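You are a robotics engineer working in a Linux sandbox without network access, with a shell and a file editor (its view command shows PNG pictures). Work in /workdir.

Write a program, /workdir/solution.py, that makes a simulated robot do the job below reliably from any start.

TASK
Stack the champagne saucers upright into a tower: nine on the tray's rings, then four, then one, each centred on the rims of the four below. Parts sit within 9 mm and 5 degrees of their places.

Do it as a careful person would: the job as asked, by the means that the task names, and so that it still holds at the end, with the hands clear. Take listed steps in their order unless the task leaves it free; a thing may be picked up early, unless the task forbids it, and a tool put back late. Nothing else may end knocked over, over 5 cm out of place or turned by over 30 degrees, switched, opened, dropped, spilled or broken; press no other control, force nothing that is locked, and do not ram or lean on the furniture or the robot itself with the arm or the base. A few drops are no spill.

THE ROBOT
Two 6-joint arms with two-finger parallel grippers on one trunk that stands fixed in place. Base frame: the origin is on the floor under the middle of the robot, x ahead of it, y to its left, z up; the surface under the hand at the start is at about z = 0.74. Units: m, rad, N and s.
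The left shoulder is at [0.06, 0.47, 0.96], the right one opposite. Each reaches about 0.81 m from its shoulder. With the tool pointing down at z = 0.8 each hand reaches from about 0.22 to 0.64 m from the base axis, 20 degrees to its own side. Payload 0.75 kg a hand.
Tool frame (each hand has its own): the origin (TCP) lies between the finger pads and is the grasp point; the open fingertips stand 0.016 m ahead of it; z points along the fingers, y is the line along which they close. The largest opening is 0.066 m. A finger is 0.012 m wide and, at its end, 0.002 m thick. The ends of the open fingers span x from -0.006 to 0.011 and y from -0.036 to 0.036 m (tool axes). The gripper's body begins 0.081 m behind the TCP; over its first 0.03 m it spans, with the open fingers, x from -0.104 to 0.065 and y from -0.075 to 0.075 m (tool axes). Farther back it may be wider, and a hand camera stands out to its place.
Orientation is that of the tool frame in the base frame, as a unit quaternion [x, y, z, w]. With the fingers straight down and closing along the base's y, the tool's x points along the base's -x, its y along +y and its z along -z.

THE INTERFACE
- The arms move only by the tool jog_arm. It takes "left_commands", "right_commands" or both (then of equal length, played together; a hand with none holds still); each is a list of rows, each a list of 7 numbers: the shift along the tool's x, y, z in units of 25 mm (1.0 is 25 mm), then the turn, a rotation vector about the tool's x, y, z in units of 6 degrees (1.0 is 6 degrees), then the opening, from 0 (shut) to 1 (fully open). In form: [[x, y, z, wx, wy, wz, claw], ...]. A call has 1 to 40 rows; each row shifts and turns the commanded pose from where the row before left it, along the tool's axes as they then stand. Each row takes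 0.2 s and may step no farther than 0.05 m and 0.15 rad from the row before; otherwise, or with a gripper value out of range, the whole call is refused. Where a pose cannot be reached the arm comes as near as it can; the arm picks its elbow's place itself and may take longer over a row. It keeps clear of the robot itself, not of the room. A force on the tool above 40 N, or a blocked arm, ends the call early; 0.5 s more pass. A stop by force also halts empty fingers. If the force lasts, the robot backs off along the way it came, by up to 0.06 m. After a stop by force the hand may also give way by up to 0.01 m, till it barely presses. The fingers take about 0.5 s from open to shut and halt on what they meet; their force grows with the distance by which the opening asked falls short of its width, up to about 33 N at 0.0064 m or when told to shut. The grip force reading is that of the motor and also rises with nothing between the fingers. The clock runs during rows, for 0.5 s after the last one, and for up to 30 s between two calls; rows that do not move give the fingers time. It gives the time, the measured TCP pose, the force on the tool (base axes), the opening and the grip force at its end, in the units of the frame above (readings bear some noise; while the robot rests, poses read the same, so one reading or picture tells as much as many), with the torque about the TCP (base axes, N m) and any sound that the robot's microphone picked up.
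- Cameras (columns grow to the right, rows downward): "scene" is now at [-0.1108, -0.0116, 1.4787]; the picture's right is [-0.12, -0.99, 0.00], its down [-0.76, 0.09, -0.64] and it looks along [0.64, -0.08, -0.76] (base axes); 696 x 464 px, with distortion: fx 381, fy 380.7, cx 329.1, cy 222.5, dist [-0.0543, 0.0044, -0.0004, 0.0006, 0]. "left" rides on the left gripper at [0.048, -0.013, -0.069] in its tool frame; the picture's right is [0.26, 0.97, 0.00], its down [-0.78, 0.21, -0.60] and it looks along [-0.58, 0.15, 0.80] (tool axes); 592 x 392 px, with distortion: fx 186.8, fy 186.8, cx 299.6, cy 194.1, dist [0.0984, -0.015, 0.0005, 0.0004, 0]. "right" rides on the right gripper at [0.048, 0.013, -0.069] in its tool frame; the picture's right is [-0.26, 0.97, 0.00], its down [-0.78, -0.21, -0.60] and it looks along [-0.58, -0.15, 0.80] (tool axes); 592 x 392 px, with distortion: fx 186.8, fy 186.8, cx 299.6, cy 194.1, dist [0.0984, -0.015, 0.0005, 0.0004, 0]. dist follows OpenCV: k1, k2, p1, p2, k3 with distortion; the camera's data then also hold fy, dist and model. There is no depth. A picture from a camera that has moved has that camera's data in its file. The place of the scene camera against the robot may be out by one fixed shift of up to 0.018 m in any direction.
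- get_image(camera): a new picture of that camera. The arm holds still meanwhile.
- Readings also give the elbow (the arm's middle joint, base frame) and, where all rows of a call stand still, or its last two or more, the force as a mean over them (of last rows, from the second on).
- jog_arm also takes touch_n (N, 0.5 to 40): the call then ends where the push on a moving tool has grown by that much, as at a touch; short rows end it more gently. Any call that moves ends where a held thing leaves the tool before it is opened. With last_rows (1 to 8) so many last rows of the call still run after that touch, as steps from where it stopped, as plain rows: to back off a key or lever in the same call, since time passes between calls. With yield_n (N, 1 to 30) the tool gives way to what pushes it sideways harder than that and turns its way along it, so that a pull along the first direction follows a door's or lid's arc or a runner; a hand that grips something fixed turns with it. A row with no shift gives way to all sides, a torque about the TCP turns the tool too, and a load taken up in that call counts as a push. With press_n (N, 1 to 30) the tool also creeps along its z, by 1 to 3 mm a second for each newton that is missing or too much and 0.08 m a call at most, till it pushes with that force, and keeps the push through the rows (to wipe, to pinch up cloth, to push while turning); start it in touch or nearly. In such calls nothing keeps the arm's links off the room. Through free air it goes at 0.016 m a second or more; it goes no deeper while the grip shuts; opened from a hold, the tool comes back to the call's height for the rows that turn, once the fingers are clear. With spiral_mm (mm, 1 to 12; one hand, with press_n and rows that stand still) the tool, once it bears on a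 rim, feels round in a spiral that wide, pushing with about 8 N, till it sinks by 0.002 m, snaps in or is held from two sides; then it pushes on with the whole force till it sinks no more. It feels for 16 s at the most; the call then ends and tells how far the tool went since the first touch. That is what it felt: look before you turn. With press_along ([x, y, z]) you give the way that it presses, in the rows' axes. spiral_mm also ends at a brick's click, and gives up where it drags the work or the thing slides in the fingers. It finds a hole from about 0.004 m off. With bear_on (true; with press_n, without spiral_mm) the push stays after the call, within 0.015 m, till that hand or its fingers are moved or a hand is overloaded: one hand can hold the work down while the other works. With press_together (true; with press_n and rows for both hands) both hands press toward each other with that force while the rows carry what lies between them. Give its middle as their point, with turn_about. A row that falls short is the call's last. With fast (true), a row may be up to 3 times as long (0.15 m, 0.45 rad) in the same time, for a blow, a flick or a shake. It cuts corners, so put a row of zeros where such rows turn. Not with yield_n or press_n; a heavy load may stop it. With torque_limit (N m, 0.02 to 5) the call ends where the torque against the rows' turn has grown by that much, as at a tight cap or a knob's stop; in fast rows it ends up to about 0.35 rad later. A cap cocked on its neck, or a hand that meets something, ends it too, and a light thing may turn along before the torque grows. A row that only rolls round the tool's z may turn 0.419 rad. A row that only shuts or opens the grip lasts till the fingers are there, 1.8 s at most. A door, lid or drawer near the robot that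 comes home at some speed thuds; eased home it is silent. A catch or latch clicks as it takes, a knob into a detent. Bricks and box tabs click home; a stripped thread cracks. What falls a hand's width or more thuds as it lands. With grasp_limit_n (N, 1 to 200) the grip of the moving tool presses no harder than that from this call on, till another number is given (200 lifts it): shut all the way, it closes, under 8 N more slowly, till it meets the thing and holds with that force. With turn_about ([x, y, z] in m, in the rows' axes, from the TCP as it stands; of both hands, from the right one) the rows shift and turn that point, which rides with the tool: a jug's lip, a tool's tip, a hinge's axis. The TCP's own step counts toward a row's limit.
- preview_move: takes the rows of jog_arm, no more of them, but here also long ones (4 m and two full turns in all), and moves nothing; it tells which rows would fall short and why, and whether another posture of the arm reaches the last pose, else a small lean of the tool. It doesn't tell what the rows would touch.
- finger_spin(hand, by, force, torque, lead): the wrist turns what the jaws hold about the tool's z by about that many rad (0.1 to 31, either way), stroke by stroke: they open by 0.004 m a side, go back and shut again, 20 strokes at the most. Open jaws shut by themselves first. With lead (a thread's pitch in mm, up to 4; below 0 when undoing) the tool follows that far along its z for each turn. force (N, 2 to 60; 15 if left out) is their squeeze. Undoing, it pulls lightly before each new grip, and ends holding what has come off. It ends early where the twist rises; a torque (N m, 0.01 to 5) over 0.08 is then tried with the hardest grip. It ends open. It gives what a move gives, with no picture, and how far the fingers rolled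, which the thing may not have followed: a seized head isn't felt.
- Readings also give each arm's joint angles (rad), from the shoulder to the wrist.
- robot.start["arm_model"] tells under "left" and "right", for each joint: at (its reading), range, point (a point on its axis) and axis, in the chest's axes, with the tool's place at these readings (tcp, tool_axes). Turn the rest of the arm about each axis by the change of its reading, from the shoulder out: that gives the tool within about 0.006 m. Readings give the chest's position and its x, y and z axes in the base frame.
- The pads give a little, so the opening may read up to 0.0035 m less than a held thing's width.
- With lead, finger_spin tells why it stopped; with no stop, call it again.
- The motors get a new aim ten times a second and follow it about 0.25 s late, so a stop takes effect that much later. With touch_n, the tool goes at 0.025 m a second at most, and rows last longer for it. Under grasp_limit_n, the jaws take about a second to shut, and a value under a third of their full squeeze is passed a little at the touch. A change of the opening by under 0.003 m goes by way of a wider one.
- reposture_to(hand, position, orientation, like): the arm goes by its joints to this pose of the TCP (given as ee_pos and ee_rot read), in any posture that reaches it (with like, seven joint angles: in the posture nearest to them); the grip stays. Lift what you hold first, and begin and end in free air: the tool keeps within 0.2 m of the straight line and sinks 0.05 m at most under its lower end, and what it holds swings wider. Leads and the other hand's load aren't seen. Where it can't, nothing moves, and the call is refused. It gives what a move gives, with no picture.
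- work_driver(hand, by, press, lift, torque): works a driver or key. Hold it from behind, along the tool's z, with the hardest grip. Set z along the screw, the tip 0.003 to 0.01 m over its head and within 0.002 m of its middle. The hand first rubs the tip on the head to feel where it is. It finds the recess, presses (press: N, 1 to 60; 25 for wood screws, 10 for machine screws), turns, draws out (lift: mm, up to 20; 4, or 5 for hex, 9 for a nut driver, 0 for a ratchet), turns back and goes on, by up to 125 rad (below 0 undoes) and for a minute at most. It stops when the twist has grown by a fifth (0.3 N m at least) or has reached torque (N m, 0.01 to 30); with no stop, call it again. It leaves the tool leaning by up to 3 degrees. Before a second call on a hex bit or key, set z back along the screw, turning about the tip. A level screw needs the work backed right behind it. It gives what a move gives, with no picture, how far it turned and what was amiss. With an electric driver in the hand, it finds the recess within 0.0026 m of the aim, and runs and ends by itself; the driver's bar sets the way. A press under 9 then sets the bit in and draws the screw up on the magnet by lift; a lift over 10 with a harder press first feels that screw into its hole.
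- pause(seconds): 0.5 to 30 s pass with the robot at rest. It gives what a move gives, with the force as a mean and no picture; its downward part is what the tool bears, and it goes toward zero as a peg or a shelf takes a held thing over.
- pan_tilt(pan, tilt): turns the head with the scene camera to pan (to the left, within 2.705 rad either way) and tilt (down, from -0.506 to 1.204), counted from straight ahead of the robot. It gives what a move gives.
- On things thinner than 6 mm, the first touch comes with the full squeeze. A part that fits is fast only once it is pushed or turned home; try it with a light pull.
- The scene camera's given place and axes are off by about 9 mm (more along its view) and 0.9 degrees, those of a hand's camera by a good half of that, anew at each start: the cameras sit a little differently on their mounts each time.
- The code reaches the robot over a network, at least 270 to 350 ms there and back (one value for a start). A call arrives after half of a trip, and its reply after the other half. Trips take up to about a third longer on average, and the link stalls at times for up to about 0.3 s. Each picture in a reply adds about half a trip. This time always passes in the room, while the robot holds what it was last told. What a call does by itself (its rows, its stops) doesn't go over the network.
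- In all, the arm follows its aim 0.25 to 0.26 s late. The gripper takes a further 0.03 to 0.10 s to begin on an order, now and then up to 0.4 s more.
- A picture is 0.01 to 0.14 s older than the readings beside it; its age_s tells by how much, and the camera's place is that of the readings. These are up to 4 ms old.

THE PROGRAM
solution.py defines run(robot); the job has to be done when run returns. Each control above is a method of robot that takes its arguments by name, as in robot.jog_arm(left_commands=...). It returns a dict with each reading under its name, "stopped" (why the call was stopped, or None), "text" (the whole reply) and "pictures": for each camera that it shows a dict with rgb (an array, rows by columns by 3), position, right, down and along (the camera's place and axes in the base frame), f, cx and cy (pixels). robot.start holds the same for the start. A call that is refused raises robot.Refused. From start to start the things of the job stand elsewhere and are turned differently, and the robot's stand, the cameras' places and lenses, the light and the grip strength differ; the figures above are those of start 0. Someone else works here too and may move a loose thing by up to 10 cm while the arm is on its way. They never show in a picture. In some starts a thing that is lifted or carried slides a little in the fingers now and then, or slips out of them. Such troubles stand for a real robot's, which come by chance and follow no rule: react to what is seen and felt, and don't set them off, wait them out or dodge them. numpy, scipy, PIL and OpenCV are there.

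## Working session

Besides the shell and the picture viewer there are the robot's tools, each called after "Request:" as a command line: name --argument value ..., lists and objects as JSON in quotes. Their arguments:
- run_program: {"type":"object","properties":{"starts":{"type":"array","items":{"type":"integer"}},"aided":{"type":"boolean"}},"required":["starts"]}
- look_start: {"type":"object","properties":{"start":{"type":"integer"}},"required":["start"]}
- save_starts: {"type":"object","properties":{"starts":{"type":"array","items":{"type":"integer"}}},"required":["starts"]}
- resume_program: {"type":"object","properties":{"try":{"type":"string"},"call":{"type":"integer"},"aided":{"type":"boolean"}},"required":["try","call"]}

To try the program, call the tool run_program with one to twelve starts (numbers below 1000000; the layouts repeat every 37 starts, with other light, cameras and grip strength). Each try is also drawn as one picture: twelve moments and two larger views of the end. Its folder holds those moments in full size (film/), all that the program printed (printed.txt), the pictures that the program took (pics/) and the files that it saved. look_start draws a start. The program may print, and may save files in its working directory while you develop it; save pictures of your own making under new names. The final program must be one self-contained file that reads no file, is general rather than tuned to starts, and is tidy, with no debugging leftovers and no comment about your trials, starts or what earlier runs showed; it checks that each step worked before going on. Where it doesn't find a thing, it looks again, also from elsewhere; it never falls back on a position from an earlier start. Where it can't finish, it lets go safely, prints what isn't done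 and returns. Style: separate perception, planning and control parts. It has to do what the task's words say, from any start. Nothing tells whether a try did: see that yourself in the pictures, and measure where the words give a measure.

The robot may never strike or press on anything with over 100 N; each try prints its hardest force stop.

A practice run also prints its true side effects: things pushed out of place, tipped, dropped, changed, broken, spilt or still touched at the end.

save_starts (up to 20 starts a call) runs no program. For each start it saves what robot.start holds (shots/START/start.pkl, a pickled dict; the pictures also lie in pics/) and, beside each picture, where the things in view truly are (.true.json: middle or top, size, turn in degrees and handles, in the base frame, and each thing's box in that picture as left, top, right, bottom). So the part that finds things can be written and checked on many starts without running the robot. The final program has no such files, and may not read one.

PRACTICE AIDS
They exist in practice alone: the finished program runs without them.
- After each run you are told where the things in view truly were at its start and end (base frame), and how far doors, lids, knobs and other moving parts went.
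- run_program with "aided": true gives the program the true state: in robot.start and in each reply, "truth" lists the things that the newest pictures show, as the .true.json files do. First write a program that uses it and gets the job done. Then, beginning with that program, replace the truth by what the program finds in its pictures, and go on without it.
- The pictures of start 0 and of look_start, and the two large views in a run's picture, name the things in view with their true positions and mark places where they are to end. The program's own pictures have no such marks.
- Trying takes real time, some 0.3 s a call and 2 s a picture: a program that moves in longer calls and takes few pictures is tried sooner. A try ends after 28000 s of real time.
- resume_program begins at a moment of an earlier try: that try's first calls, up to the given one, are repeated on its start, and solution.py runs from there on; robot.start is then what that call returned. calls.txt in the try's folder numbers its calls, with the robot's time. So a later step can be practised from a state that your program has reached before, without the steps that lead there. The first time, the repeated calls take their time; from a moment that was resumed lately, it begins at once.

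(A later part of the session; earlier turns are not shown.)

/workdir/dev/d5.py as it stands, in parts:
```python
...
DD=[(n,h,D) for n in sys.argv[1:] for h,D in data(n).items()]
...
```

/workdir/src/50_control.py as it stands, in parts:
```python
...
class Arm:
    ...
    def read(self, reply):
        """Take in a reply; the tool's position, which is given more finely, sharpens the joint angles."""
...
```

```bash
cd /workdir; cat src/50_control.py src/60_job.py; cat dev/tail.py
```

```text
# ======================================================================================
# Control: one arm with its gripper and camera
# ======================================================================================

FULL_OPENING = 0.066


class Arm:
    """Moves an arm to joint angles. Its soft joints rest off their aim by a slack that it learns as it goes."""

    def __init__(self, robot, side):
        self.robot, self.side = robot, side
        self.model = ArmModel(Chain(side, robot.start))
        self.slack = {1: np.array([-6, 3, 0, -3, -3, -9]) / 1000, -1: np.array([5, 28, 22, 3, 4, 3]) / 1000}
        self.opening = FULL_OPENING
        self.aim = parked_joints(self.model.chain)
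        self.rungs = [self.aim]
        park = self.model.chain.forward(self.aim)
        self.read(robot.reposture_to(hand=side, position=park[:3, 3].tolist(),
                                     orientation=Rotation.from_matrix(park[:3, :3]).as_quat().tolist()))

    @property
    def tool(self):
        return self.model.tool(self.q)

    @property
    def holds_something(self):
        return self.opening == 0 and 0.001 < self.width < 0.012

    def read(self, reply):
        """Take in a reply; the tool's position, which is given more finely, sharpens the joint angles."""
        chain = self.model.chain
        q = chain.from_reading(reply[f"{self.side}_joint angles"])
        position, slopes = jacobian(lambda angles: chain.forward(angles)[:3, 3], q)
        miss = reply[f"{self.side}_ee_pos"] - position
        self.q = q + np.linalg.solve(slopes.T @ slopes + np.eye(6) / 16, slopes.T @ miss)
        self.width = reply[f"{self.side}_width"]
        if reply["stopped"]:
            self.aim = self.q
            raise Surprise(reply["stopped"])

    def send(self, aims, **options):
        """Command these joint angles, a row each, or more where a step is too long."""
        forward, rows = self.model.chain.forward, []
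        for aim in aims:
            step = inverse(forward(self.aim)) @ forward(aim)
            parts = int(max(length(step[:3, 3]) / 0.047, length(rotation_vector(step[:3, :3])) / 0.14)) + 1
            tools = [forward(q) for q in np.linspace(self.aim, aim, parts + 1)]
            for step in (inverse(a) @ b for a, b in zip(tools, tools[1:])):
                rows.append(np.r_[step[:3, 3] / 0.025, np.degrees(rotation_vector(step[:3, :3])) / 6,
                                  self.opening / FULL_OPENING].tolist())
            self.aim = aim
        for first in range(0, len(rows), 40):
            self.read(self.robot.jog_arm(**{f"{self.side}_commands": rows[first:first + 40]}, **options))

    def follow(self, way, pace=0.035):
        """Go through a list of joint angles, about `pace` metres a row, starting and ending gently."""
        corners = np.array([self.q, *way])
        steps = np.abs(np.diff(corners, axis=0))
        spans = np.maximum(length(steps[:, :3] * [0.5, 0.5, 0.4]), steps[:, 3:].max(1) * 0.3) / pace
        marks = np.r_[0, np.cumsum(spans + 1e-6)]
        count = int(np.ceil(marks[-1])) + (2 if marks[-1] > 1 else 0)
        strides = np.minimum(np.minimum(np.arange(1, count + 1), np.arange(count, 0, -1)), 3)
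        times = np.cumsum(strides) / strides.sum() * marks[-1]
        headings = np.sign(np.diff(corners, axis=0)) * (steps > 0.0012)
        aims = [self.aim]
        for moment in times:
            q = np.array([np.interp(moment, marks, column) for column in corners.T])
            heading = headings[min(np.searchsorted(marks, moment), len(way)) - 1]
            aims.append(np.select([heading > 0, heading < 0], [q - self.slack[1], q - self.slack[-1]], aims[-1]))
        self.send(aims[1:])
        for sign, slack in self.slack.items():
            slack += 0.6 * (headings[-1] == sign) * np.clip(self.q - self.aim - slack, -0.01, 0.01)

    def settle(self, q, point, tolerance, pace=0.01, tries=3):
        """Go to joint angles until a point that rides with the tool is within the tolerance. Gives its miss."""
        wanted = carried(self.model.tool(q), point)
        for _ in range(tries):
            self.follow([q], pace)
            miss = length(carried(self.tool, point) - wanted)
            if miss < tolerance:
                break
        return miss

    def set_opening(self, opening, rows=2):
        self.opening = opening
        self.send([self.aim] * rows)

    def look(self):
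        view = View(self.robot.get_image(camera=self.side)["pictures"][self.side])
        view.pose = self.model.camera(self.q, view.given)
        hide_fingers(view, self.tool, self.width)
        return view


# ======================================================================================
# The job
# ======================================================================================

class Job:
    def __init__(self, robot):
        self.robot = robot
        self.arms = {side: Arm(robot, side) for side in SIDES}
        self.models = {side: arm.model for side, arm in self.arms.items()}
        self.planner = Planner(self.models)
        self.world = None
        self.arm = self.arms["left"]
        self.hold = None

    # ---- getting about

    def space(self):
        return Space(self.arm.model, self.world.rims(), self.world.wall)

    def air(self):
        """The room above all that may stand on the table."""
        return Space(self.arm.model, self.world.rims(), self.world.wall, TABLE_Z + GLASS_HEIGHT + 0.025)

    def travel(self, rungs, space, lowest=0):
        """Go over to another ladder and down it, no farther than rung `lowest`. Gives the rung reached."""
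        way, rung = route(space, self.arm.rungs, rungs, self.hold)
        lowest = min(lowest, rung)
        self.arm.follow(way + rungs[lowest:rung][::-1])
        self.arm.rungs = rungs[lowest:]
        return lowest

    def park(self):
        parked = parked_joints(self.arm.model.chain)
        if np.abs(self.arm.q - parked).max() > 0.1:
            self.travel([parked], self.space())

    def use(self, side):
        if side != self.arm.side:
            self.park()
            self.arm = self.arms[side]

    # ---- finding things

    def scene_view(self):
        return View(self.robot.get_image(camera="scene")["pictures"]["scene"])

    def find_tray(self):
        """Find the tray, and learn on its rings how the arms and their cameras are off."""
        scene = self.scene_view()
        tray, _ = match_rings(scene, (0.45, 0), 0.25, np.radians(np.arange(-45, 45, 3)), (0.97, 1, 1.03))
        self.world = World(tray, [rim for rim, _ in find_saucers([scene], tray, [])[:len(SLOTS)]])
        self.world.wall = self.world.extent() - 0.02
        shots = []
        for side in SIDES:
            self.use(side)
            for q in calibration_poses(self.air(), tray, 8):
                self.travel([q], self.air())
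                marks = register_on_rings(self.arm.look(), tray, [0.03] * 3 + [0.08] * 3)
                if marks is not None:
                    shots.append((side, self.arm.q, marks))
            self.park()
        tray, misses = calibrate(self.models, shots, tray)
        self.world = World(tray)
        if np.median(misses) > 0.5:
            raise Surprise("the pictures of the rings do not agree")

    def survey(self):
        """Find the saucers that are not in the tower yet."""
        world, views = self.world, []
        for side in SIDES:
            self.use(side)
            self.park()
            views.append(self.arm.look())
        scene = self.scene_view()
        register_on_rings(scene, world.tray, [0.02] * 6)
        found = find_saucers(views + [scene], world.tray, world.stacked.values())
        world.loose = [rim for rim, _ in found[:len(SLOTS) - len(world.stacked)]]
        world.wall = max(world.wall, world.extent() + 0.008)

    def check_hold(self, looseness):
        if not self.arm.holds_something:
            raise Surprise("the saucer is not in the fingers")
        edges, tool = Edges(self.arm.look()), self.arm.tool
        near, near_score = see_held(edges, tool, self.hold, 0.15)
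        far, far_score = see_held(edges, tool, self.hold, 1.0)
        self.hold = far if looseness or far_score > near_score + 1.5 else near

    # ---- one saucer

    def pick(self, rim, grip):
        arm, world = self.arm, self.world
        others = [other for other in world.rims() if other is not rim]
        stance = self.planner.stance(grip, rim, others, world.wall)
        arm.opening = OPENING
        self.travel(ladder(arm.model, stance.saucer, grip.hold), self.space())
        seen = see_standing(Edges(arm.look()), rim, 0.012)
        if seen is None:
            raise Surprise("the saucer is no longer where it was")
        saucer = pose(seen, stance.saucer[:3, :3])
        above, down = (raised(arm.model, saucer, grip.hold, height, 4) for height in (0.022, 0))
        arm.rungs = ladder(arm.model, saucer, grip.hold)
        arm.settle(above, np.zeros(3), 0.004)
        arm.settle(down, np.zeros(3), 0.0015, 0.007)
        arm.set_opening(0, 3)
        if not arm.holds_something:
            raise Surprise("the fingers missed the saucer")
        world.loose = [other for other in world.loose if other is not rim]
        self.hold = grip.hold
        arm.follow(arm.rungs[:1], 0.012)
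        self.check_hold(True)

    def lower(self, saucer, height, tolerance):
        q = raised(self.arm.model, saucer, self.hold, height, 4)
        self.arm.settle(q, carried(inverse(self.hold), -0.05 * UP), tolerance, 0.007 if height < 0.02 else 0.02)

    def put(self, slot):
        arm, place = self.arm, self.world.place_of(slot)
        saucer = best_stance(self.space(), stances(arm.model, self.hold, place)).saucer
        rung = self.travel(ladder(arm.model, saucer, self.hold), self.space(), 2)
        self.check_hold(False)
        arm.follow(ladder(arm.model, saucer, self.hold)[:max(rung, 1)][::-1], 0.025)
        self.lower(saucer, 0.025, 0.003)
        self.lower(saucer, 0.007, 0.0015)
        self.check_hold(False)
        self.lower(saucer, 0.0005, 0.0012)
        arm.set_opening(OPENING)
        arm.rungs = ladder(arm.model, saucer, self.hold)
        self.hold = None
        arm.follow(arm.rungs[:1], 0.012)
        seen = see_standing(Edges(arm.look()), place, 0.01)
        self.world.stacked[slot] = place if seen is None else seen

    def recover(self):
        self.arm.set_opening(OPENING)
        self.hold = None
        self.arm.follow(self.arm.rungs[:1], 0.012)
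        self.survey()

    def build(self):
        self.find_tray()
        self.survey()
        for _ in range(len(SLOTS) + 6):
            move = self.world.loose and self.planner.next_move(self.world, self.arm.side)
            if not move:
                break
            rim, grip, slot = move
            try:
                self.use(grip.side)
                self.pick(rim, grip)
                self.put(slot)
            except Surprise as surprise:
                print("Looking again:", surprise)
                self.recover()
        self.park()


def run(robot):
    Job(robot).build()


# ---- development logging
import pickle, sys, time, traceback, copy
np.set_printoptions(precision=4, suppress=True, linewidth=200)
LOG = []
class Spy:
    def __init__(s, r): s.r = r; s.start = r.start; s.Refused = r.Refused; s.n = 0; s.last = r.start; s.truth = None
    def __getattr__(s, name):
        def call(**kw):
            d = getattr(s.r, name)(**kw); s.n += 1
            if d.get('truth'): s.truth = d['truth']
            if 'time_s' in d: s.last = d
            e = dict(k=name, n=s.n, by=callers(), truth=d.get('truth'), t=d.get('time_s'))
            if name == 'get_image':
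                c = kw['camera']; e['h'] = c; e['pic'] = {k: v for k, v in d['pictures'][c].items() if k != 'rgb'}
                if JOB and c != 'scene': a = JOB[0].arms[c]; e.update(q=a.q, width=a.width, hold=JOB[0].hold, errors=a.model.errors)
            else:
                e['reply'] = {k: v for k, v in d.items() if k not in ('truth', 'pictures', 'text')}
                if d.get('stopped') or 'short' in d.get('text', ''): print('TEXT', s.n, d['text'][:300].split('time_s')[0])
            LOG.append(e); return d
        return call
JOB = []; SPY = []
def callers():
    f = sys._getframe(2); L = []
    while f and f.f_code.co_name != 'run':
        if f.f_code.co_name not in ('wrapped', 'send', 'call'): L.append(f.f_code.co_name)
        f = f.f_back
    return L[::-1]
def true_near(p):
    T = [t for t in (SPY[0].truth or []) if 'saucer' in t['name']]
    return min(T, key=lambda t: length(np.array(t['centre']) - p)) if T else None
def after(owner, name, fn):
    old = owner[name] if isinstance(owner, dict) else getattr(owner, name)
    def wrapped(*a, **k):
        r = old(*a, **k); fn(r, *a, **k); return r
    if isinstance(owner, dict): owner[name] = wrapped
    else: setattr(owner, name, wrapped)
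def note(k, **kw): LOG.append(dict(k=k, n=SPY[0].n, **kw))
def mm(v): return '(' + ' '.join('%.1f' % (x * 1e3) for x in v) + ')'
after(Arm, 'follow', lambda r, a, way, *_, **k: note('follow', h=a.side, way=way, q=a.q, aim=a.aim, held=JOB[0].hold is not None))
after(Job, 'find_tray', lambda r, j: note('cal', errors={h: m.errors for h, m in j.models.items()}, tray=vars(j.world.tray).copy()))
after(globals(), 'find_saucers', lambda r, *a: (note('survey', found=r), print('survey', ' '.join('%.2f' % s for _, s in r[:17]))))
after(globals(), 'see_standing', lambda r, e, rim, *a: note('standing', rim=rim, seen=r, ev=None if r is None else evidence_for(e, pose(r))))
after(Job, 'check_hold', lambda r, j, *a: note('held', hold=j.hold, saucer=j.arm.tool @ inverse(j.hold)))
after(Planner, 'next_move', lambda r, *a: r and note('move', rim=r[0], grip=(r[1].side, r[1].sign, r[1].lean), slot=r[2]))
def placed(r, j, slot, *a):
    p = j.world.place_of(slot); t = true_near(p - .05 * UP); note('put', slot=slot, place=p, seen=j.world.stacked.get(slot))
    print(SPY[0].n, slot, j.arm.side[0], 'seen', mm((j.world.stacked.get(slot, p) - p)[:2]), *((mm(t['centre'] - p + .05 * UP), t['tilt']) if t else ()))
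after(Job, 'put', placed)
_init = Job.__init__
def _job(j, robot): _init(j, robot); JOB[:] = [j]
Job.__init__ = _job
_run = run
def run(robot):
    t0 = time.time(); SPY[:] = [Spy(robot)]; LOG.clear(); JOB.clear()
    LOG.append(dict(k='start', n=0, start={k: v for k, v in robot.start.items() if k != 'pictures'}))
    try: _run(SPY[0])
    except Exception: print(traceback.format_exc()[-1500:])
    finally:
        pickle.dump(LOG, open('log.pkl', 'wb')); print('real %.0f cpu %.0f calls %d sim %.0f' % (time.time() - t0, time.process_time(), SPY[0].n, SPY[0].last['time_s']))
```

```bash
cd /workdir; cat dev/lib.py dev/logs.py dev/mock.py dev/d1.py dev/d2.py dev/d6.py; ls runs; ls runs/011_start0 | head; cat runs/011_start0/printed.txt
```

```text
import glob,pickle,json,time,sys
for _f in sorted(glob.glob('/workdir/src/[0-9]*.py')): exec(compile(open(_f).read(),_f,'exec'))
np.set_printoptions(precision=4,suppress=True,linewidth=200)
def truth(s):
    T={}
    for c in ['scene','left','right']:
        for t in json.load(open(f'/workdir/shots/{s%37}/pics/000_{c}.true.json'))['things']:
            T[(t['name'],tuple(t['centre']))]=t
    g=[t for t in T.values() if 'saucer' in t['name']]
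    tr=[t for t in T.values() if 'tray' in t['name']][0]
    return np.array([t['centre'][:2] for t in g]),np.array(tr['centre'][:2]),np.radians(tr['yaw'])
def start(s): return pickle.load(open(f'/workdir/shots/{s}/start.pkl','rb'))
def save(name,im,f=1):
    im=np.clip(np.nan_to_num(im),0,255).astype(np.uint8)
    if f!=1: im=cv2.resize(im,None,fx=f,fy=f,interpolation=cv2.INTER_CUBIC)
    cv2.imwrite(f'/workdir/tmp/{name}.png',im[...,::-1] if im.ndim==3 else im)
def srgb(v,P):
    uv=v.project(P).astype(np.float32);return cv2.remap(v.rgb,uv[...,0],uv[...,1],cv2.INTER_CUBIC)
def tile(L,n):
    L=list(L)+[np.zeros_like(L[0])]*(-len(L)%n);return np.vstack([np.hstack(L[i:i+n]) for i in range(0,len(L),n)])
def draw(v,G,f=3,box=(60,0,532,260),gain=1.3):
    im=cv2.resize(v.rgb[box[1]:box[3],box[0]:box[2]]*gain,None,fx=f,fy=f,interpolation=cv2.INTER_CUBIC)
    for g in (G if isinstance(G,list) else [G]):
      for (P,_),col in zip(outline(carried(inverse(g),v.pose[:3,3])),[(0,255,0),(255,0,255),(0,255,255)]):
        for p in v.project(carried(g,P)): cv2.circle(im,tuple(int(round(x)) for x in((p-box[:2]+.5)*f-.5)),2 if f>2 else 1,col,-1)
    return im
def tilt(G): return np.degrees(np.arccos(min(1,G[2,2])))
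exec(open('/workdir/dev/lib.py').read())
import os,re,warnings;warnings.simplefilter('ignore')
def mm(v): return '(' + ' '.join('%5.1f' % (x * 1e3) for x in v) + ')'
class Run:
    def __init__(s,name):
        s.dir=glob.glob(f'/workdir/runs/*{name}')[0];s.L=pickle.load(open(s.dir+'/log.pkl','rb'));s.start=s.L[0]['start']
        s.M={h:ArmModel(Chain(h,s.start)) for h in SIDES}
        c=[e for e in s.L if e['k']=='cal']
        if c:
            s.tray=Tray(**c[0]['tray'])
            for h in SIDES:s.M[h].errors=c[0]['errors'][h]
        s.n=int(s.dir.split('start')[1]);_,c,yaw=truth(s.n);s.true_tray=Tray(*c,(yaw+np.pi/4)%(np.pi/2)-np.pi/4)
        if hasattr(s,'tray'):s.bias=np.r_[s.tray.x-c[0],s.tray.y-c[1],0]
        s.pics={e['n']:e for e in s.L if e['k']=='get_image'}
        s.files=dict(zip(sorted(s.pics),sorted([f for f in glob.glob(s.dir+'/pics/*.png') if '/000_' not in f],key=lambda f:int(os.path.basename(f).split('_')[0]))))
    def view(s,n):
        e=s.pics[n];f=s.files[n];assert e['h'] in f;v=View(dict(e['pic'],rgb=cv2.imread(f)[...,::-1]))
        if e['h']!='scene':v.pose=s.M[e['h']].camera(e['q'],v.given);hide_fingers(v,s.tool(n),e['width'])
        return v
    def tool(s,n):e=s.pics[n];return s.M[e['h']].tool(e['q'])
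    def truth(s,n):
        return [t for t in ([e['truth'] for e in s.L if e['n']<=n and e.get('truth')] or [[]])[-1] if 'saucer' in t['name']]
    def near(s,n,p):
        T=s.truth(n);return min(T,key=lambda t:length(t['centre']+s.bias-p)) if T else None
exec(open('/workdir/dev/lib.py').read())
import traceback
class Mock:
    class Refused(Exception):pass
    def __init__(s,n):
        s.start=start(n);s.C={h:Chain(h,s.start) for h in SIDES};s.cmd={};s.q={};s.w={h:.066 for h in SIDES};s.rows=s.calls=s.pics=0;s.worst=(1,);s.maxx=0
        G,c,yaw=truth(n);s.G=[np.r_[p,.84] for p in G];s.tray=Tray(*c,(yaw+np.pi/4)%(np.pi/2)-np.pi/4);s.held=None;s.rng=np.random.default_rng(n);s.job=None
    def reply(s):
        d={'stopped':None,'text':''};s.calls+=1
        for h,q in s.q.items():
            a=np.zeros(7);a[Chain.REAL_JOINTS]=q*s.C[h].signs;d[h+'_joint angles']=a.round(3);d[h+'_ee_pos']=s.C[h].forward(q)[:3,3];d[h+'_width']=s.w[h]
        return d
    def reposture_to(s,hand,position,orientation):
        s.cmd[hand]=pose(position,Rotation.from_quat(orientation).as_matrix());s.q[hand]=s.C[hand].backward(s.cmd[hand]);return s.reply()
    def jog_arm(s,**k):
        h='left' if 'left_commands' in k else 'right';R=k[h+'_commands'];assert 0<len(R)<=40
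        for r in R:
            r=np.array(r);assert length(r[:3])<=2 and length(r[3:6])*np.radians(6)<=.15
            s.cmd[h]=s.cmd[h]@pose(r[:3]*.025,rotation(r[3:6]*np.radians(6)));c=s.C[h].backward(s.cmd[h]);s.rows+=1
            assert np.abs(c-s.q[h]).max()<.6,(c,s.q[h])
            s.q[h]=np.clip(s.q[h],c+np.array([-6,3,0,-3,-3,-9])/1e3,c+np.array([5,30,22,3,4,3])/1e3);T=s.C[h].forward(s.q[h])
            if r[6]==0 and s.held is None:
                i=int(np.argmin([length(g-T[:3,3]) for g in s.G]));g=s.G.pop(i);P=pose(T[:3,3])
                s.held=inverse(P@pose(axes=rotation(s.rng.normal(size=3)*[.04,.04,.1]))@inverse(P)@pose(g))@T
            if r[6]>0 and s.held is not None:s.G.append((T@inverse(s.held))[:3,3]);s.held=None
            s.w[h]=max(r[6]*.066,.004)
            if s.job and s.job.world:
                G=[g for g in s.G if not(s.held is None and length(g-T[:3,3])<.06)]
                sp=Space(s.job.models[h],G,9,.7);c=sp.clearance(s.q[h],s.held if s.held is not None and sys._getframe(3).f_code.co_name=='travel' else None)
                s.worst=min(s.worst,(round(c,4),s.calls,sys._getframe(3).f_code.co_name));s.maxx=max(s.maxx,carried(T,BODY_POINTS)[:,0].max())
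        return s.reply()
R=None
class V: pass
def look(a):R.pics+=1;return V()
Arm.look=look;Job.scene_view=lambda j:V();Edges=lambda v:v
match_rings=lambda *a:(R.tray,1);register_on_rings=lambda *a:1;calibrate=lambda m,s,t:(t,[.1])
find_saucers=lambda v,t,st:[(g+R.rng.normal(size=3)*[.002,.002,0],.4) for g in R.G if g[2]<.843]
def see_standing(e,rim,reach):
    g=min(R.G,key=lambda g:length(g-rim));return np.r_[g[:2],rim[2]] if length(g-rim)<reach*1.5 else None
def see_held(e,tool,hold,l):
    seen=R.held;turn=np.arctan2(hold[1,1],hold[0,1])-np.arctan2(seen[1,1],seen[0,1]);return pose(axes=rot_z(turn))@seen,20
if __name__=='__main__':
  for n in map(int,sys.argv[1:]):
    R=Mock(n);t=time.time()
    try:
        J=Job(R);R.job=J;J.build()
    except Exception:print(traceback.format_exc()[-600:])
    e=[min(length(g-J.world.place_of(s)) for g in R.G) for s in SLOTS]
    print(n,'stacked',len(J.world.stacked),'err %.1f'%(max(e)*1e3),'calls',R.calls,'rows',R.rows,'pics',R.pics,'worst',R.worst,'maxx %.3f wall %.3f'%(R.maxx,J.world.wall),round(time.time()-t),flush=True)
exec(open('/workdir/dev/logs.py').read())
R=Run(sys.argv[1]);print(R.tray,R.true_tray)
for e in R.L:
    if e['k']=='move':print('MOVE',e['n'],e['rim'][:2],e['grip'][:2],round(np.degrees(e['grip'][2])),e['slot']);g=Grip(*e['grip'])
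    if e['k']=='standing':
        t=R.near(e['n'],e['rim']-.05*UP);c=t['centre']+R.bias
        print('  stand',e['n'],'exp',mm((e['rim']-c)[:2]),*(['None'] if e['seen'] is None else ['err',mm((e['seen']-c)[:2]),np.round(e['ev'],2)]))
    if e['k']=='held':
        G=e['saucer'];c=carried(G,-.05*UP);t=R.near(e['n'],c);H=inverse(e['hold']);up=H[:3,2];tip=carried(e['hold'],.016*UP)
        print('  held ',e['n'],'err',mm(c-t['centre']-R.bias),'tilt %.1f/%d'%(tilt(G),t['tilt']),'beta %.1f lean %.1f'%(np.degrees(np.arcsin(-up[1]*g.sign)),np.degrees(np.arctan2(-up[0],-up[2]))),'tip',mm(tip),'w',R.pics[e['n']]['width'])
exec(open('/workdir/dev/logs.py').read())
R=Run(sys.argv[1]);by={e['n']:e['by'] for e in R.L if 'by' in e}
for e in R.L:
    if e['k']=='follow' and int(sys.argv[2])<e['n']<int(sys.argv[3]):
        M=R.M[e['h']];w=e['way'][-1];print(e['n'],by[e['n']][1:-1],'miss',mm(M.tool(e['q'])[:3,3]-M.tool(w)[:3,3]),'dq',mm(e['q']-w),'slack',mm(e['q']-e['aim']))
exec(open('/workdir/dev/logs.py').read())
R=Run(sys.argv[1]);out=[]
for n in map(int,sys.argv[2:]):
    v=R.view(n);G=[e['saucer'] if e['k']=='held' else pose(e['seen'] if e['seen'] is not None else e['rim']) for e in R.L if e['n']==n and e['k'] in('held','standing')]
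    im=draw(v,G[-1:],1.5,(0,0,592,300));cv2.putText(im,str(n),(5,25),0,.8,(255,0,0),2);out.append(im)
save('a',tile(out,2))
002_start1
004_start0
005_start0
006_start0
006_start1
006_start2
007_start0
008_start0
009_start0
010_start0
011_start0
011_start1
calls.txt
film
film.png
log.pkl
pics
printed.txt
solution.py
survey 0.48 0.47 0.44 0.41 0.40 0.38 0.38 0.37 0.32 0.32 0.32 0.31 0.28 0.28 0.17 0.16 0.16
survey 0.55 0.51 0.50 0.47 0.42 0.42 0.38 0.37 0.36 0.33 0.33 0.31 0.31 0.30 0.17 0.16 0.14
62 (0, 0.0, -1.0) l seen (2.0 0.2) (5.0 2.4 0.0) 0
Looking again: the saucer is no longer where it was
survey 0.56 0.50 0.47 0.43 0.41 0.37 0.37 0.36 0.32 0.32 0.31 0.31 0.29 0.18 0.16 0.14 0.13
90 (0, 1.0, 0.0) r seen (-1.9 -1.4) (2.3 1.3 0.0) 0
109 (0, 1.0, 1.0) r seen (0.8 1.6) (3.0 2.9 0.0) 0
127 (0, 1.0, -1.0) r seen (-0.4 -1.8) (2.6 1.6 0.0) 0
150 (0, 0.0, 1.0) r seen (-0.8 0.1) (1.4 0.6 0.0) 0
171 (0, 0.0, 0.0) l seen (1.5 0.1) (4.7 2.0 0.0) 0
191 (0, -1.0, -1.0) l seen (-0.8 -0.1) (3.3 1.1 0.0) 0
213 (0, -1.0, 0.0) l seen (0.4 -2.7) (4.1 -1.3 0.0) 0
237 (0, -1.0, 1.0) r seen (2.2 2.3) (3.8 2.3 0.0) 0
256 (1, 0.5, -0.5) r seen (-0.5 1.7) (2.1 2.8 -0.0) 0
282 (1, 0.5, 0.5) l seen (0.8 -0.1) (3.9 0.4 -0.0) 0
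300 (1, -0.5, 0.5) l seen (0.9 -0.1) (3.3 2.2 -0.0) 0
319 (1, -0.5, -0.5) r seen (0.6 0.3) (3.5 1.6 -0.0) 0
339 (2, 0.0, 0.0) r seen (-0.3 0.5) (2.7 2.0 0.0) 0
real 1268 cpu 106 calls 340 sim 732
```

View /workdir/runs/011_start0/film.png

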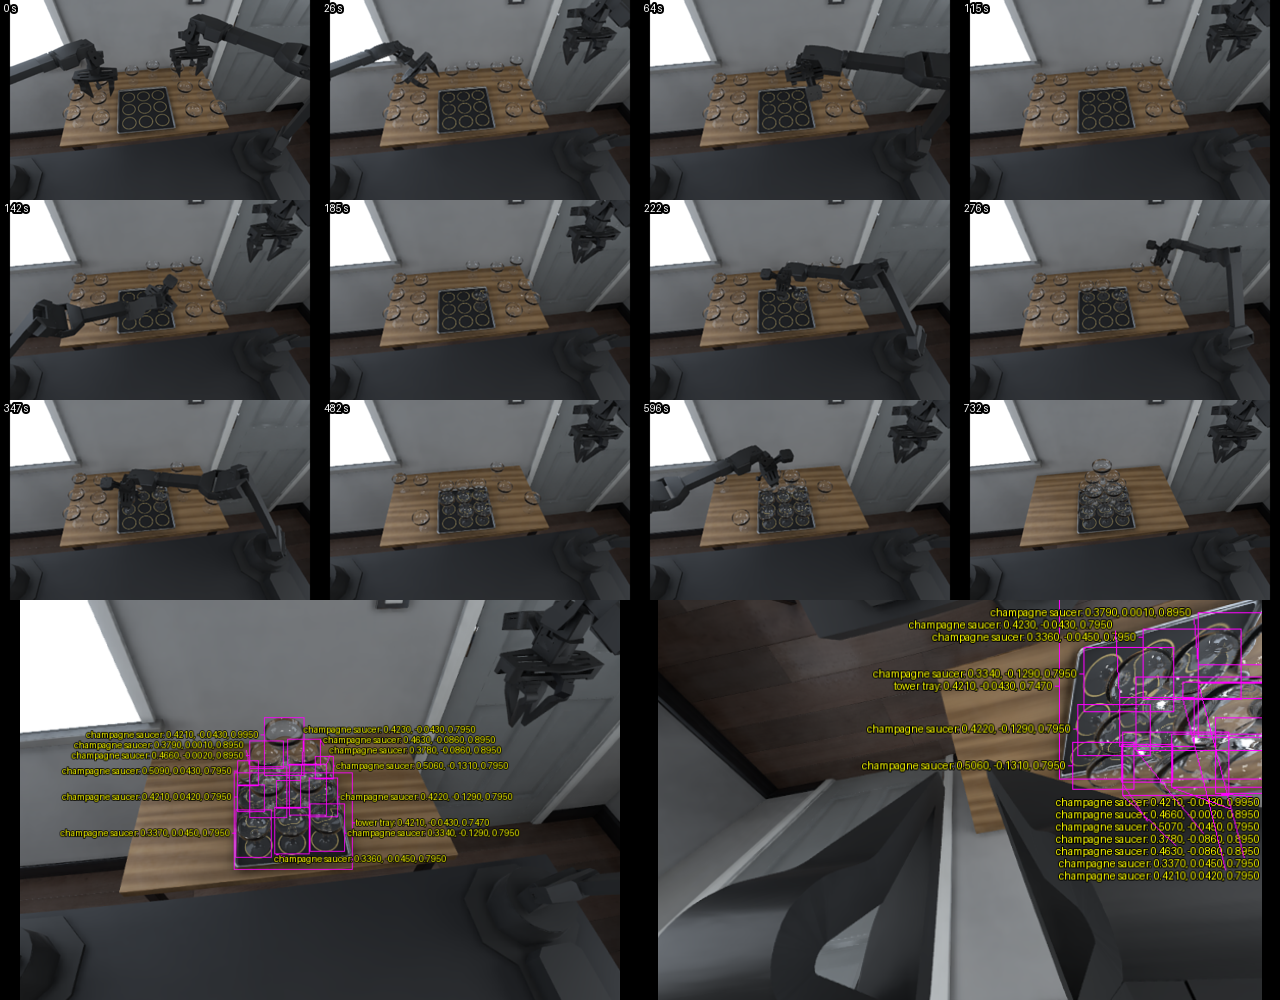

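```bash
cd /workdir; cat dev/d5.py; python3 dev/d2.py 011_start0 90 175
```

```text
exec(open('/workdir/dev/logs.py').read())
def data(name):
  R=Run(name);prev={};D={'left':[],'right':[]};by={e['n']:e['by'] for e in R.L if 'by' in e}
  for e in R.L:
    if e['k']=='follow':
        h=e['h'];C=R.M[h].chain
        if h in prev:
            J=jacobian(lambda q:C.forward(q)[:3,3],e['q'])[1];s=e['q']-e['aim'];se=s[:3]+np.linalg.solve(J[:,:3],J[:,3:]@s[3:])
            d=e['q']-prev[h]['q'] if len(e['way'])==1 else e['way'][-1]-e['way'][-2]
            T=C.forward(e['q']);w=T[:3,3]-.1*T[:3,2];r=length((w-C.shoulder)[:2]);el=C.elbow(e['q'])-C.shoulder;re=el[0]*np.cos(e['q'][0])+el[1]*np.sin(e['q'][0])
            D[h].append(dict(d=d[:3],s=se*1e3,sw=s[3:]*1e3,dw=d[3:],f=np.array([r-.45,re,e['held']]),fine='settle' in by[e['n']],J=J[:,:3],q=e['q']))
        prev[h]=e
  return D
DD=[(n,h,D) for n in sys.argv[1:] for h,D in data(n).items()]
for j in range(3):
  for sg in(1,-1):
    for n,h,D in DD:
        X=[x for x in D if x['d'][j]*sg>(.001 if j==0 else .003)]
        A=np.array([[1,*x['f']] for x in X]);y=np.array([x['s'][j] for x in X]);c=np.linalg.lstsq(A,y,rcond=None)[0]
        res=y-A@c;print(j,sg,n,h[0],len(X),c.round(1),'sd %.1f -> %.1f'%(y.std(),res.std()),'ac %.2f'%np.corrcoef(res[1:],res[:-1])[0,1])
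for j in range(3):
    print('wrist',j,[(round(np.mean([x['sw'][j] for x in D if x['dw'][j]>.01]),1),round(np.mean([x['sw'][j] for x in D if x['dw'][j]<-.01]),1)) for n,h,D in DD])
91 ['pick', 'travel'] miss ( -6.7   9.2   1.0) dq ( 18.2  -8.6  14.2  -5.7 -10.0   0.5) slack (  0.8  -0.1  23.1  -6.8  -5.6   7.8)
93 ['pick', 'settle'] miss (  0.4  -0.9  -1.2) dq ( -1.5  -2.1   9.3   1.5 -10.0  -5.7) slack (  6.7   1.2  32.5  -3.0 -11.5   2.0)
94 ['pick', 'settle'] miss ( -1.1  -0.9  -2.0) dq ( -0.5  -0.0   4.7   0.5   2.0  -2.5) slack ( -4.6   2.0  19.6  -3.1  -5.5   1.7)
95 ['pick', 'settle'] miss ( -1.7  -1.1  -4.3) dq ( -0.3   3.1   5.0   0.6   2.6  -3.5) slack ( -4.4   5.2  33.4  -3.0  -3.8   0.2)
96 ['pick', 'settle'] miss ( -1.0   0.8  -0.9) dq (  2.2  -0.2   3.0  -1.5  -1.7   1.5) slack ( -1.9  32.7  34.4  -5.1  -6.5   3.1)
98 ['pick'] miss ( -0.0  -1.0  -8.3) dq ( -2.1  14.0  -3.1   3.9   0.6 -14.3) slack (  5.2  46.8  30.1   3.2  -3.9 -11.8)
100 ['put', 'travel'] miss ( 24.0 -21.2  -5.4) dq (-48.7   1.2  13.0   0.1  -4.3  -4.5) slack (  1.2   3.2  44.3  -1.8  -8.3  -2.4)
102 ['put'] miss ( -0.8  -1.3  -3.3) dq ( -0.7   3.3   2.0   1.1   4.6  -0.8) slack ( -2.4   6.0  19.7  -2.2  -1.2   1.9)
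103 ['put', 'lower', 'settle'] miss (  0.5   0.0   0.3) dq ( -0.8  10.0 -22.9  -1.8  22.4   2.1) slack ( -2.5  14.7  -4.0  -4.5  19.3   4.3)
104 ['put', 'lower', 'settle'] miss (  0.6   0.7   1.2) dq ( -0.6   3.3 -10.5   1.7   7.6  -1.0) slack ( -2.3  14.0   2.4  -2.1  10.5   2.5)
106 ['put', 'lower', 'settle'] miss (  0.5   0.5  -0.0) dq (  1.0   1.7  -2.9  -4.1  -1.4   0.0) slack ( -2.4  14.4   4.0  -6.8   6.1   2.9)
108 ['put'] miss ( -0.2   1.1   4.7) dq (  1.0  -4.4  -5.6   0.7   4.0  -5.7) slack ( -2.4  34.4  31.7   2.4  -2.6  -9.2)
110 ['pick', 'travel'] miss ( -2.0  -0.7  -0.6) dq ( -1.8  -9.4  20.6   6.2 -14.8  -2.7) slack (  4.3  26.8  25.7   1.0  -8.1   0.2)
112 ['pick', 'settle'] miss (  3.6  -0.4   7.4) dq ( -0.5  -8.1  -6.8  -2.3  -4.3  -0.8) slack ( -4.9   5.6  27.2  -3.8  -3.6   0.5)
113 ['pick', 'settle'] miss (  0.2   0.3   2.4) dq (  0.2  -5.9   4.3   1.9  -4.6  -5.8) slack ( -4.2   2.9  15.5  -0.9  -8.8  -4.5)
114 ['pick', 'settle'] miss (  1.0  -0.2  -0.8) dq (  0.2   5.8  -9.0  -3.8   5.1   1.3) slack ( -4.2  11.1   4.7  -5.5   3.2   2.1)
116 ['pick'] miss ( -1.4  -0.7  -7.3) dq (  0.6  10.7   2.1  -5.8  -0.3  -1.2) slack ( -3.8  41.3  32.0  -3.7  -7.3  -8.1)
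118 ['put', 'travel'] miss ( -0.6   0.2  -1.4) dq (  1.6   1.0   2.2  -2.1  -1.0  -0.9) slack ( -3.2  37.6  10.5  -6.1  -8.1   0.7)
120 ['put'] miss (  1.2   0.3   1.2) dq (  0.8  -0.2  -4.8  -4.3  -0.1   5.4) slack ( -3.1   8.6   4.9  -9.6   1.0   6.4)
121 ['put', 'lower', 'settle'] miss ( -0.1   0.2  -0.1) dq (  0.5  -0.2   0.7   0.2  -1.1  -7.3) slack ( -3.4   8.5   7.5  -7.6  -0.0  -3.0)
122 ['put', 'lower', 'settle'] miss ( -0.0   0.2  -1.2) dq (  1.0  -0.7   5.4  -0.1  -9.0  -6.2) slack ( -2.8   7.8  12.6  -7.8  -8.6  -6.3)
124 ['put', 'lower', 'settle'] miss ( -0.7  -0.3   0.0) dq ( -0.4   0.1  -0.0   0.9   4.1  -0.6) slack ( -3.2   8.2  10.4  -5.9  -0.9  -6.3)
126 ['put'] miss (  2.3   0.4   3.0) dq ( -0.5  -0.7  -9.7  -2.9   2.6  -1.2) slack ( -3.3  36.4  21.5  -4.3  -5.2  -8.8)
128 ['pick', 'travel'] miss (  1.2   2.1   3.4) dq ( -0.3  -7.6  -2.8   8.0  -4.2   5.2) slack (  4.7  29.1   7.6   4.9  -6.7  -3.1)
130 ['pick', 'settle'] miss ( -1.0   0.9   0.8) dq (  0.0  -5.1   3.7   6.8  -2.3   4.7) slack (  4.8   3.1  12.6   8.5  -7.4   0.9)
131 ['pick', 'settle'] miss (  0.2  -0.2   0.4) dq (  0.1   3.0  -6.3   0.5   8.9  -1.6) slack (  4.9   8.1   2.5   6.3   2.5  -6.8)
133 ['pick'] miss (  0.1   1.1  -0.0) dq (  0.0   2.1  -4.8   6.4   3.4   4.9) slack (  4.8  34.3  20.5  -1.3  -2.8   3.9)
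135 ['put', 'travel'] miss (  3.2  -4.1   0.4) dq ( -5.5  -5.8   8.6  -8.4   0.5   9.1) slack ( -0.5  27.6  13.6  -2.3  -0.6   3.0)
137 ['put'] miss ( -1.5   1.1  -0.5) dq (  3.0   6.8 -13.0   1.2  14.5  -1.2) slack (  1.7  13.6  -2.9   2.3  13.8  -1.8)
138 ['put', 'lower', 'settle'] miss ( -1.1  -0.9  -2.7) dq ( -0.1   0.7   7.0   3.3  -3.4  -7.4) slack (  4.8  11.6  11.2   5.0   1.8  -8.7)
139 ['put', 'lower', 'settle'] miss ( -0.5  -2.8  -3.4) dq ( -0.6   1.0   7.1  -3.8   3.6  -2.4) slack (  4.2  12.0  29.6  -0.1  -0.6  -8.1)
140 ['put', 'lower', 'settle'] miss (  0.2   1.0  -0.2) dq ( -0.8   1.1  -0.2   5.1  -5.7  -0.4) slack (  4.0  12.0  26.5   1.2  -2.5  -7.6)
141 ['put', 'lower', 'settle'] miss ( -0.3  -1.6  -2.4) dq ( -1.0   1.2   4.5   0.3   0.4   4.9) slack (  3.8  12.6  12.8   1.7   0.2  -2.5)
142 ['put', 'lower', 'settle'] miss (  0.6  -0.8  -1.4) dq ( -1.5   1.2   2.4   0.1  -2.6  -6.1) slack (  3.3  31.1  29.0   1.6  -2.8  -4.1)
143 ['put', 'lower', 'settle'] miss (  1.3   0.3   0.6) dq ( -1.6   1.0  -3.2   0.1  -1.0   0.9) slack ( -5.4  31.0  24.9   1.5  -3.0  -3.5)
145 ['put', 'lower', 'settle'] miss ( -1.6   0.6   1.0) dq (  2.4  -6.3  10.0   0.3  -9.7   0.4) slack ( -2.3   5.8  21.0   1.9  -9.6  -3.5)
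146 ['put', 'lower', 'settle'] miss ( -1.4  -0.6  -0.1) dq (  1.9  -4.1   8.1  -1.8  -3.4   3.4) slack (  6.7   4.3  34.3  -0.2  -6.0  -0.5)
147 ['put', 'lower', 'settle'] miss ( -1.1   0.3  -0.2) dq (  1.9   1.9  -4.3   0.2   7.4   2.4) slack (  7.8   7.8  26.7  -0.6   2.8   0.7)
149 ['put'] miss (  0.3  -0.2  -3.2) dq (  0.4   2.3   7.3  -4.6 -11.1   6.8) slack (  7.5  32.9  35.8  -5.3 -11.3   6.5)
151 ['use', 'park', 'travel'] miss ( -3.7  -2.1   8.5) dq ( -7.5 -22.6 -12.7   2.1   5.1  -8.6) slack ( -0.2   9.5   4.3  -1.4  -1.0 -12.3)
152 ['pick', 'travel'] miss (  0.7  -2.1   4.6) dq ( -2.4  -6.6  -8.3  -2.5   7.8   7.9) slack (  1.6   3.3   3.2  -5.9   3.1  10.3)
154 ['pick', 'settle'] miss (  1.0   0.6   1.6) dq (  2.0  -5.7   2.4   2.7  -3.9  -0.2) slack ( -2.6   0.2   8.9  -2.2  -3.9   7.0)
155 ['pick', 'settle'] miss (  1.8  -0.1   0.0) dq (  0.6   3.1  -4.5   5.1   0.3  -5.4) slack (  3.1   5.6   3.5   1.8  -2.1   1.6)
156 ['pick', 'settle'] miss ( -0.3  -0.4  -0.6) dq (  1.1   2.4  -2.6  -5.6   1.6   8.6) slack (  3.6  27.1   2.7  -2.8  -0.8  -0.8)
158 ['pick'] miss (  3.2  -2.8   0.6) dq (  0.5   5.2 -12.2  -0.7  -2.9   5.5) slack (  3.0  31.4  17.5  -1.3  -7.0   1.3)
160 ['put', 'travel'] miss ( -1.4   4.2  -5.9) dq (  2.0  -5.9  26.1  -1.2  -3.9  -2.2) slack (  3.6  23.4  29.9  -1.4  -6.1   1.6)
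162 ['put'] miss ( -1.1   0.9  -2.5) dq ( -1.7   7.3  -8.4   2.7  16.0   0.6) slack (  1.8  11.7   1.3   1.8  11.5   3.0)
163 ['put', 'lower', 'settle'] miss ( -1.8   1.4  -0.7) dq ( -1.6  -2.5   5.2   0.6   5.0   2.2) slack ( -5.0   6.3   9.9   1.8   6.5   5.0)
164 ['put', 'lower', 'settle'] miss ( -0.4  -0.2  -0.4) dq ( -0.3  -0.9   3.8  -1.7  -5.0   2.5) slack ( -4.7   6.4  11.6  -1.0  -0.5   6.6)
166 ['put', 'lower', 'settle'] miss (  1.2   1.2   0.8) dq (  2.8   0.6  -5.4  -1.2   9.7   1.5) slack (  5.7   7.3   4.7  -1.6  11.2   7.2)
167 ['put', 'lower', 'settle'] miss (  1.1   1.1   0.7) dq (  2.7   0.9  -5.4  -1.3   9.6   1.5) slack (  7.2   7.6   1.5  -2.3  16.9   8.1)
168 ['put', 'lower', 'settle'] miss (  1.4   0.2   0.4) dq (  2.1  -0.1  -0.6   0.1  -2.3   1.5) slack (  8.3   6.7   3.1  -1.8  10.8   9.0)
170 ['put'] miss ( -1.8   1.0  -5.7) dq ( -1.5   6.5   4.4  -0.7   0.8   0.4) slack (  6.0  32.3  28.1  -1.6  -5.0  -0.5)
172 ['pick', 'travel'] miss (  1.3  -0.7   0.9) dq (  1.7  -5.7   5.4  -1.5 -14.4  -3.1) slack ( -2.1   1.4   8.7  -3.3  -2.7   5.3)
174 ['pick', 'settle'] miss (  0.6  -1.5  -0.3) dq ( -1.0  -0.7   1.7  -0.6  -8.9  -5.1) slack ( -5.6   3.0   8.2  -3.3  -3.2   1.5)
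```

```bash
cd /workdir; cat > dev/d7.py <<'E'
exec(open('/workdir/dev/d5.py').read().split("for j in range(3):\n  for sg")[0])
for j in range(3):
  for sg in(1,-1):
    X=[x for n,h,D in DD for x in D if x['d'][j]*sg>(.001 if j==0 else .004)]
    lever=lambda x:[x['f'][0]+.45,x['f'][0]+.45,x['f'][0]+.45-x['f'][1]][j]
    A=np.array([[1,lever(x)]+([x['f'][1]] if j==1 else [])+[x['f'][2]] for x in X]);y=np.array([x['s'][j] for x in X]);c=np.linalg.lstsq(A,y,rcond=None)[0]
    print(j,sg,len(X),c.round(1),A.mean(0),'mean %.1f sd %.1f -> %.1f'%(y.mean(),y.std(),(y-A@c).std()))
E
python3 dev/d7.py 011_start0 011_start1
```

```text
0 1 107 [-4.5  2.1 -0.2] [1.     0.4888 0.4112] mean -3.6 sd 2.4 -> 2.3
0 -1 115 [ 4.3 -0.2  0.4] [1.     0.4937 0.4957] mean 4.4 sd 2.3 -> 2.3
1 1 208 [  5.1 -13.3  35.4   2. ] [1.     0.5179 0.2134 0.5288] mean 6.8 sd 3.5 -> 3.2
1 -1 112 [ 22.1 -16.4  97.4   1.9] [1.     0.4642 0.156  0.4464] mean 30.5 sd 9.6 -> 3.8
2 1 238 [-21.7  95.9   1.5] [1.     0.3048 0.563 ] mean 8.4 sd 6.0 -> 4.4
2 -1 108 [-13.1 108.2   2.6] [1.     0.3133 0.4722] mean 22.0 sd 5.4 -> 4.1
```

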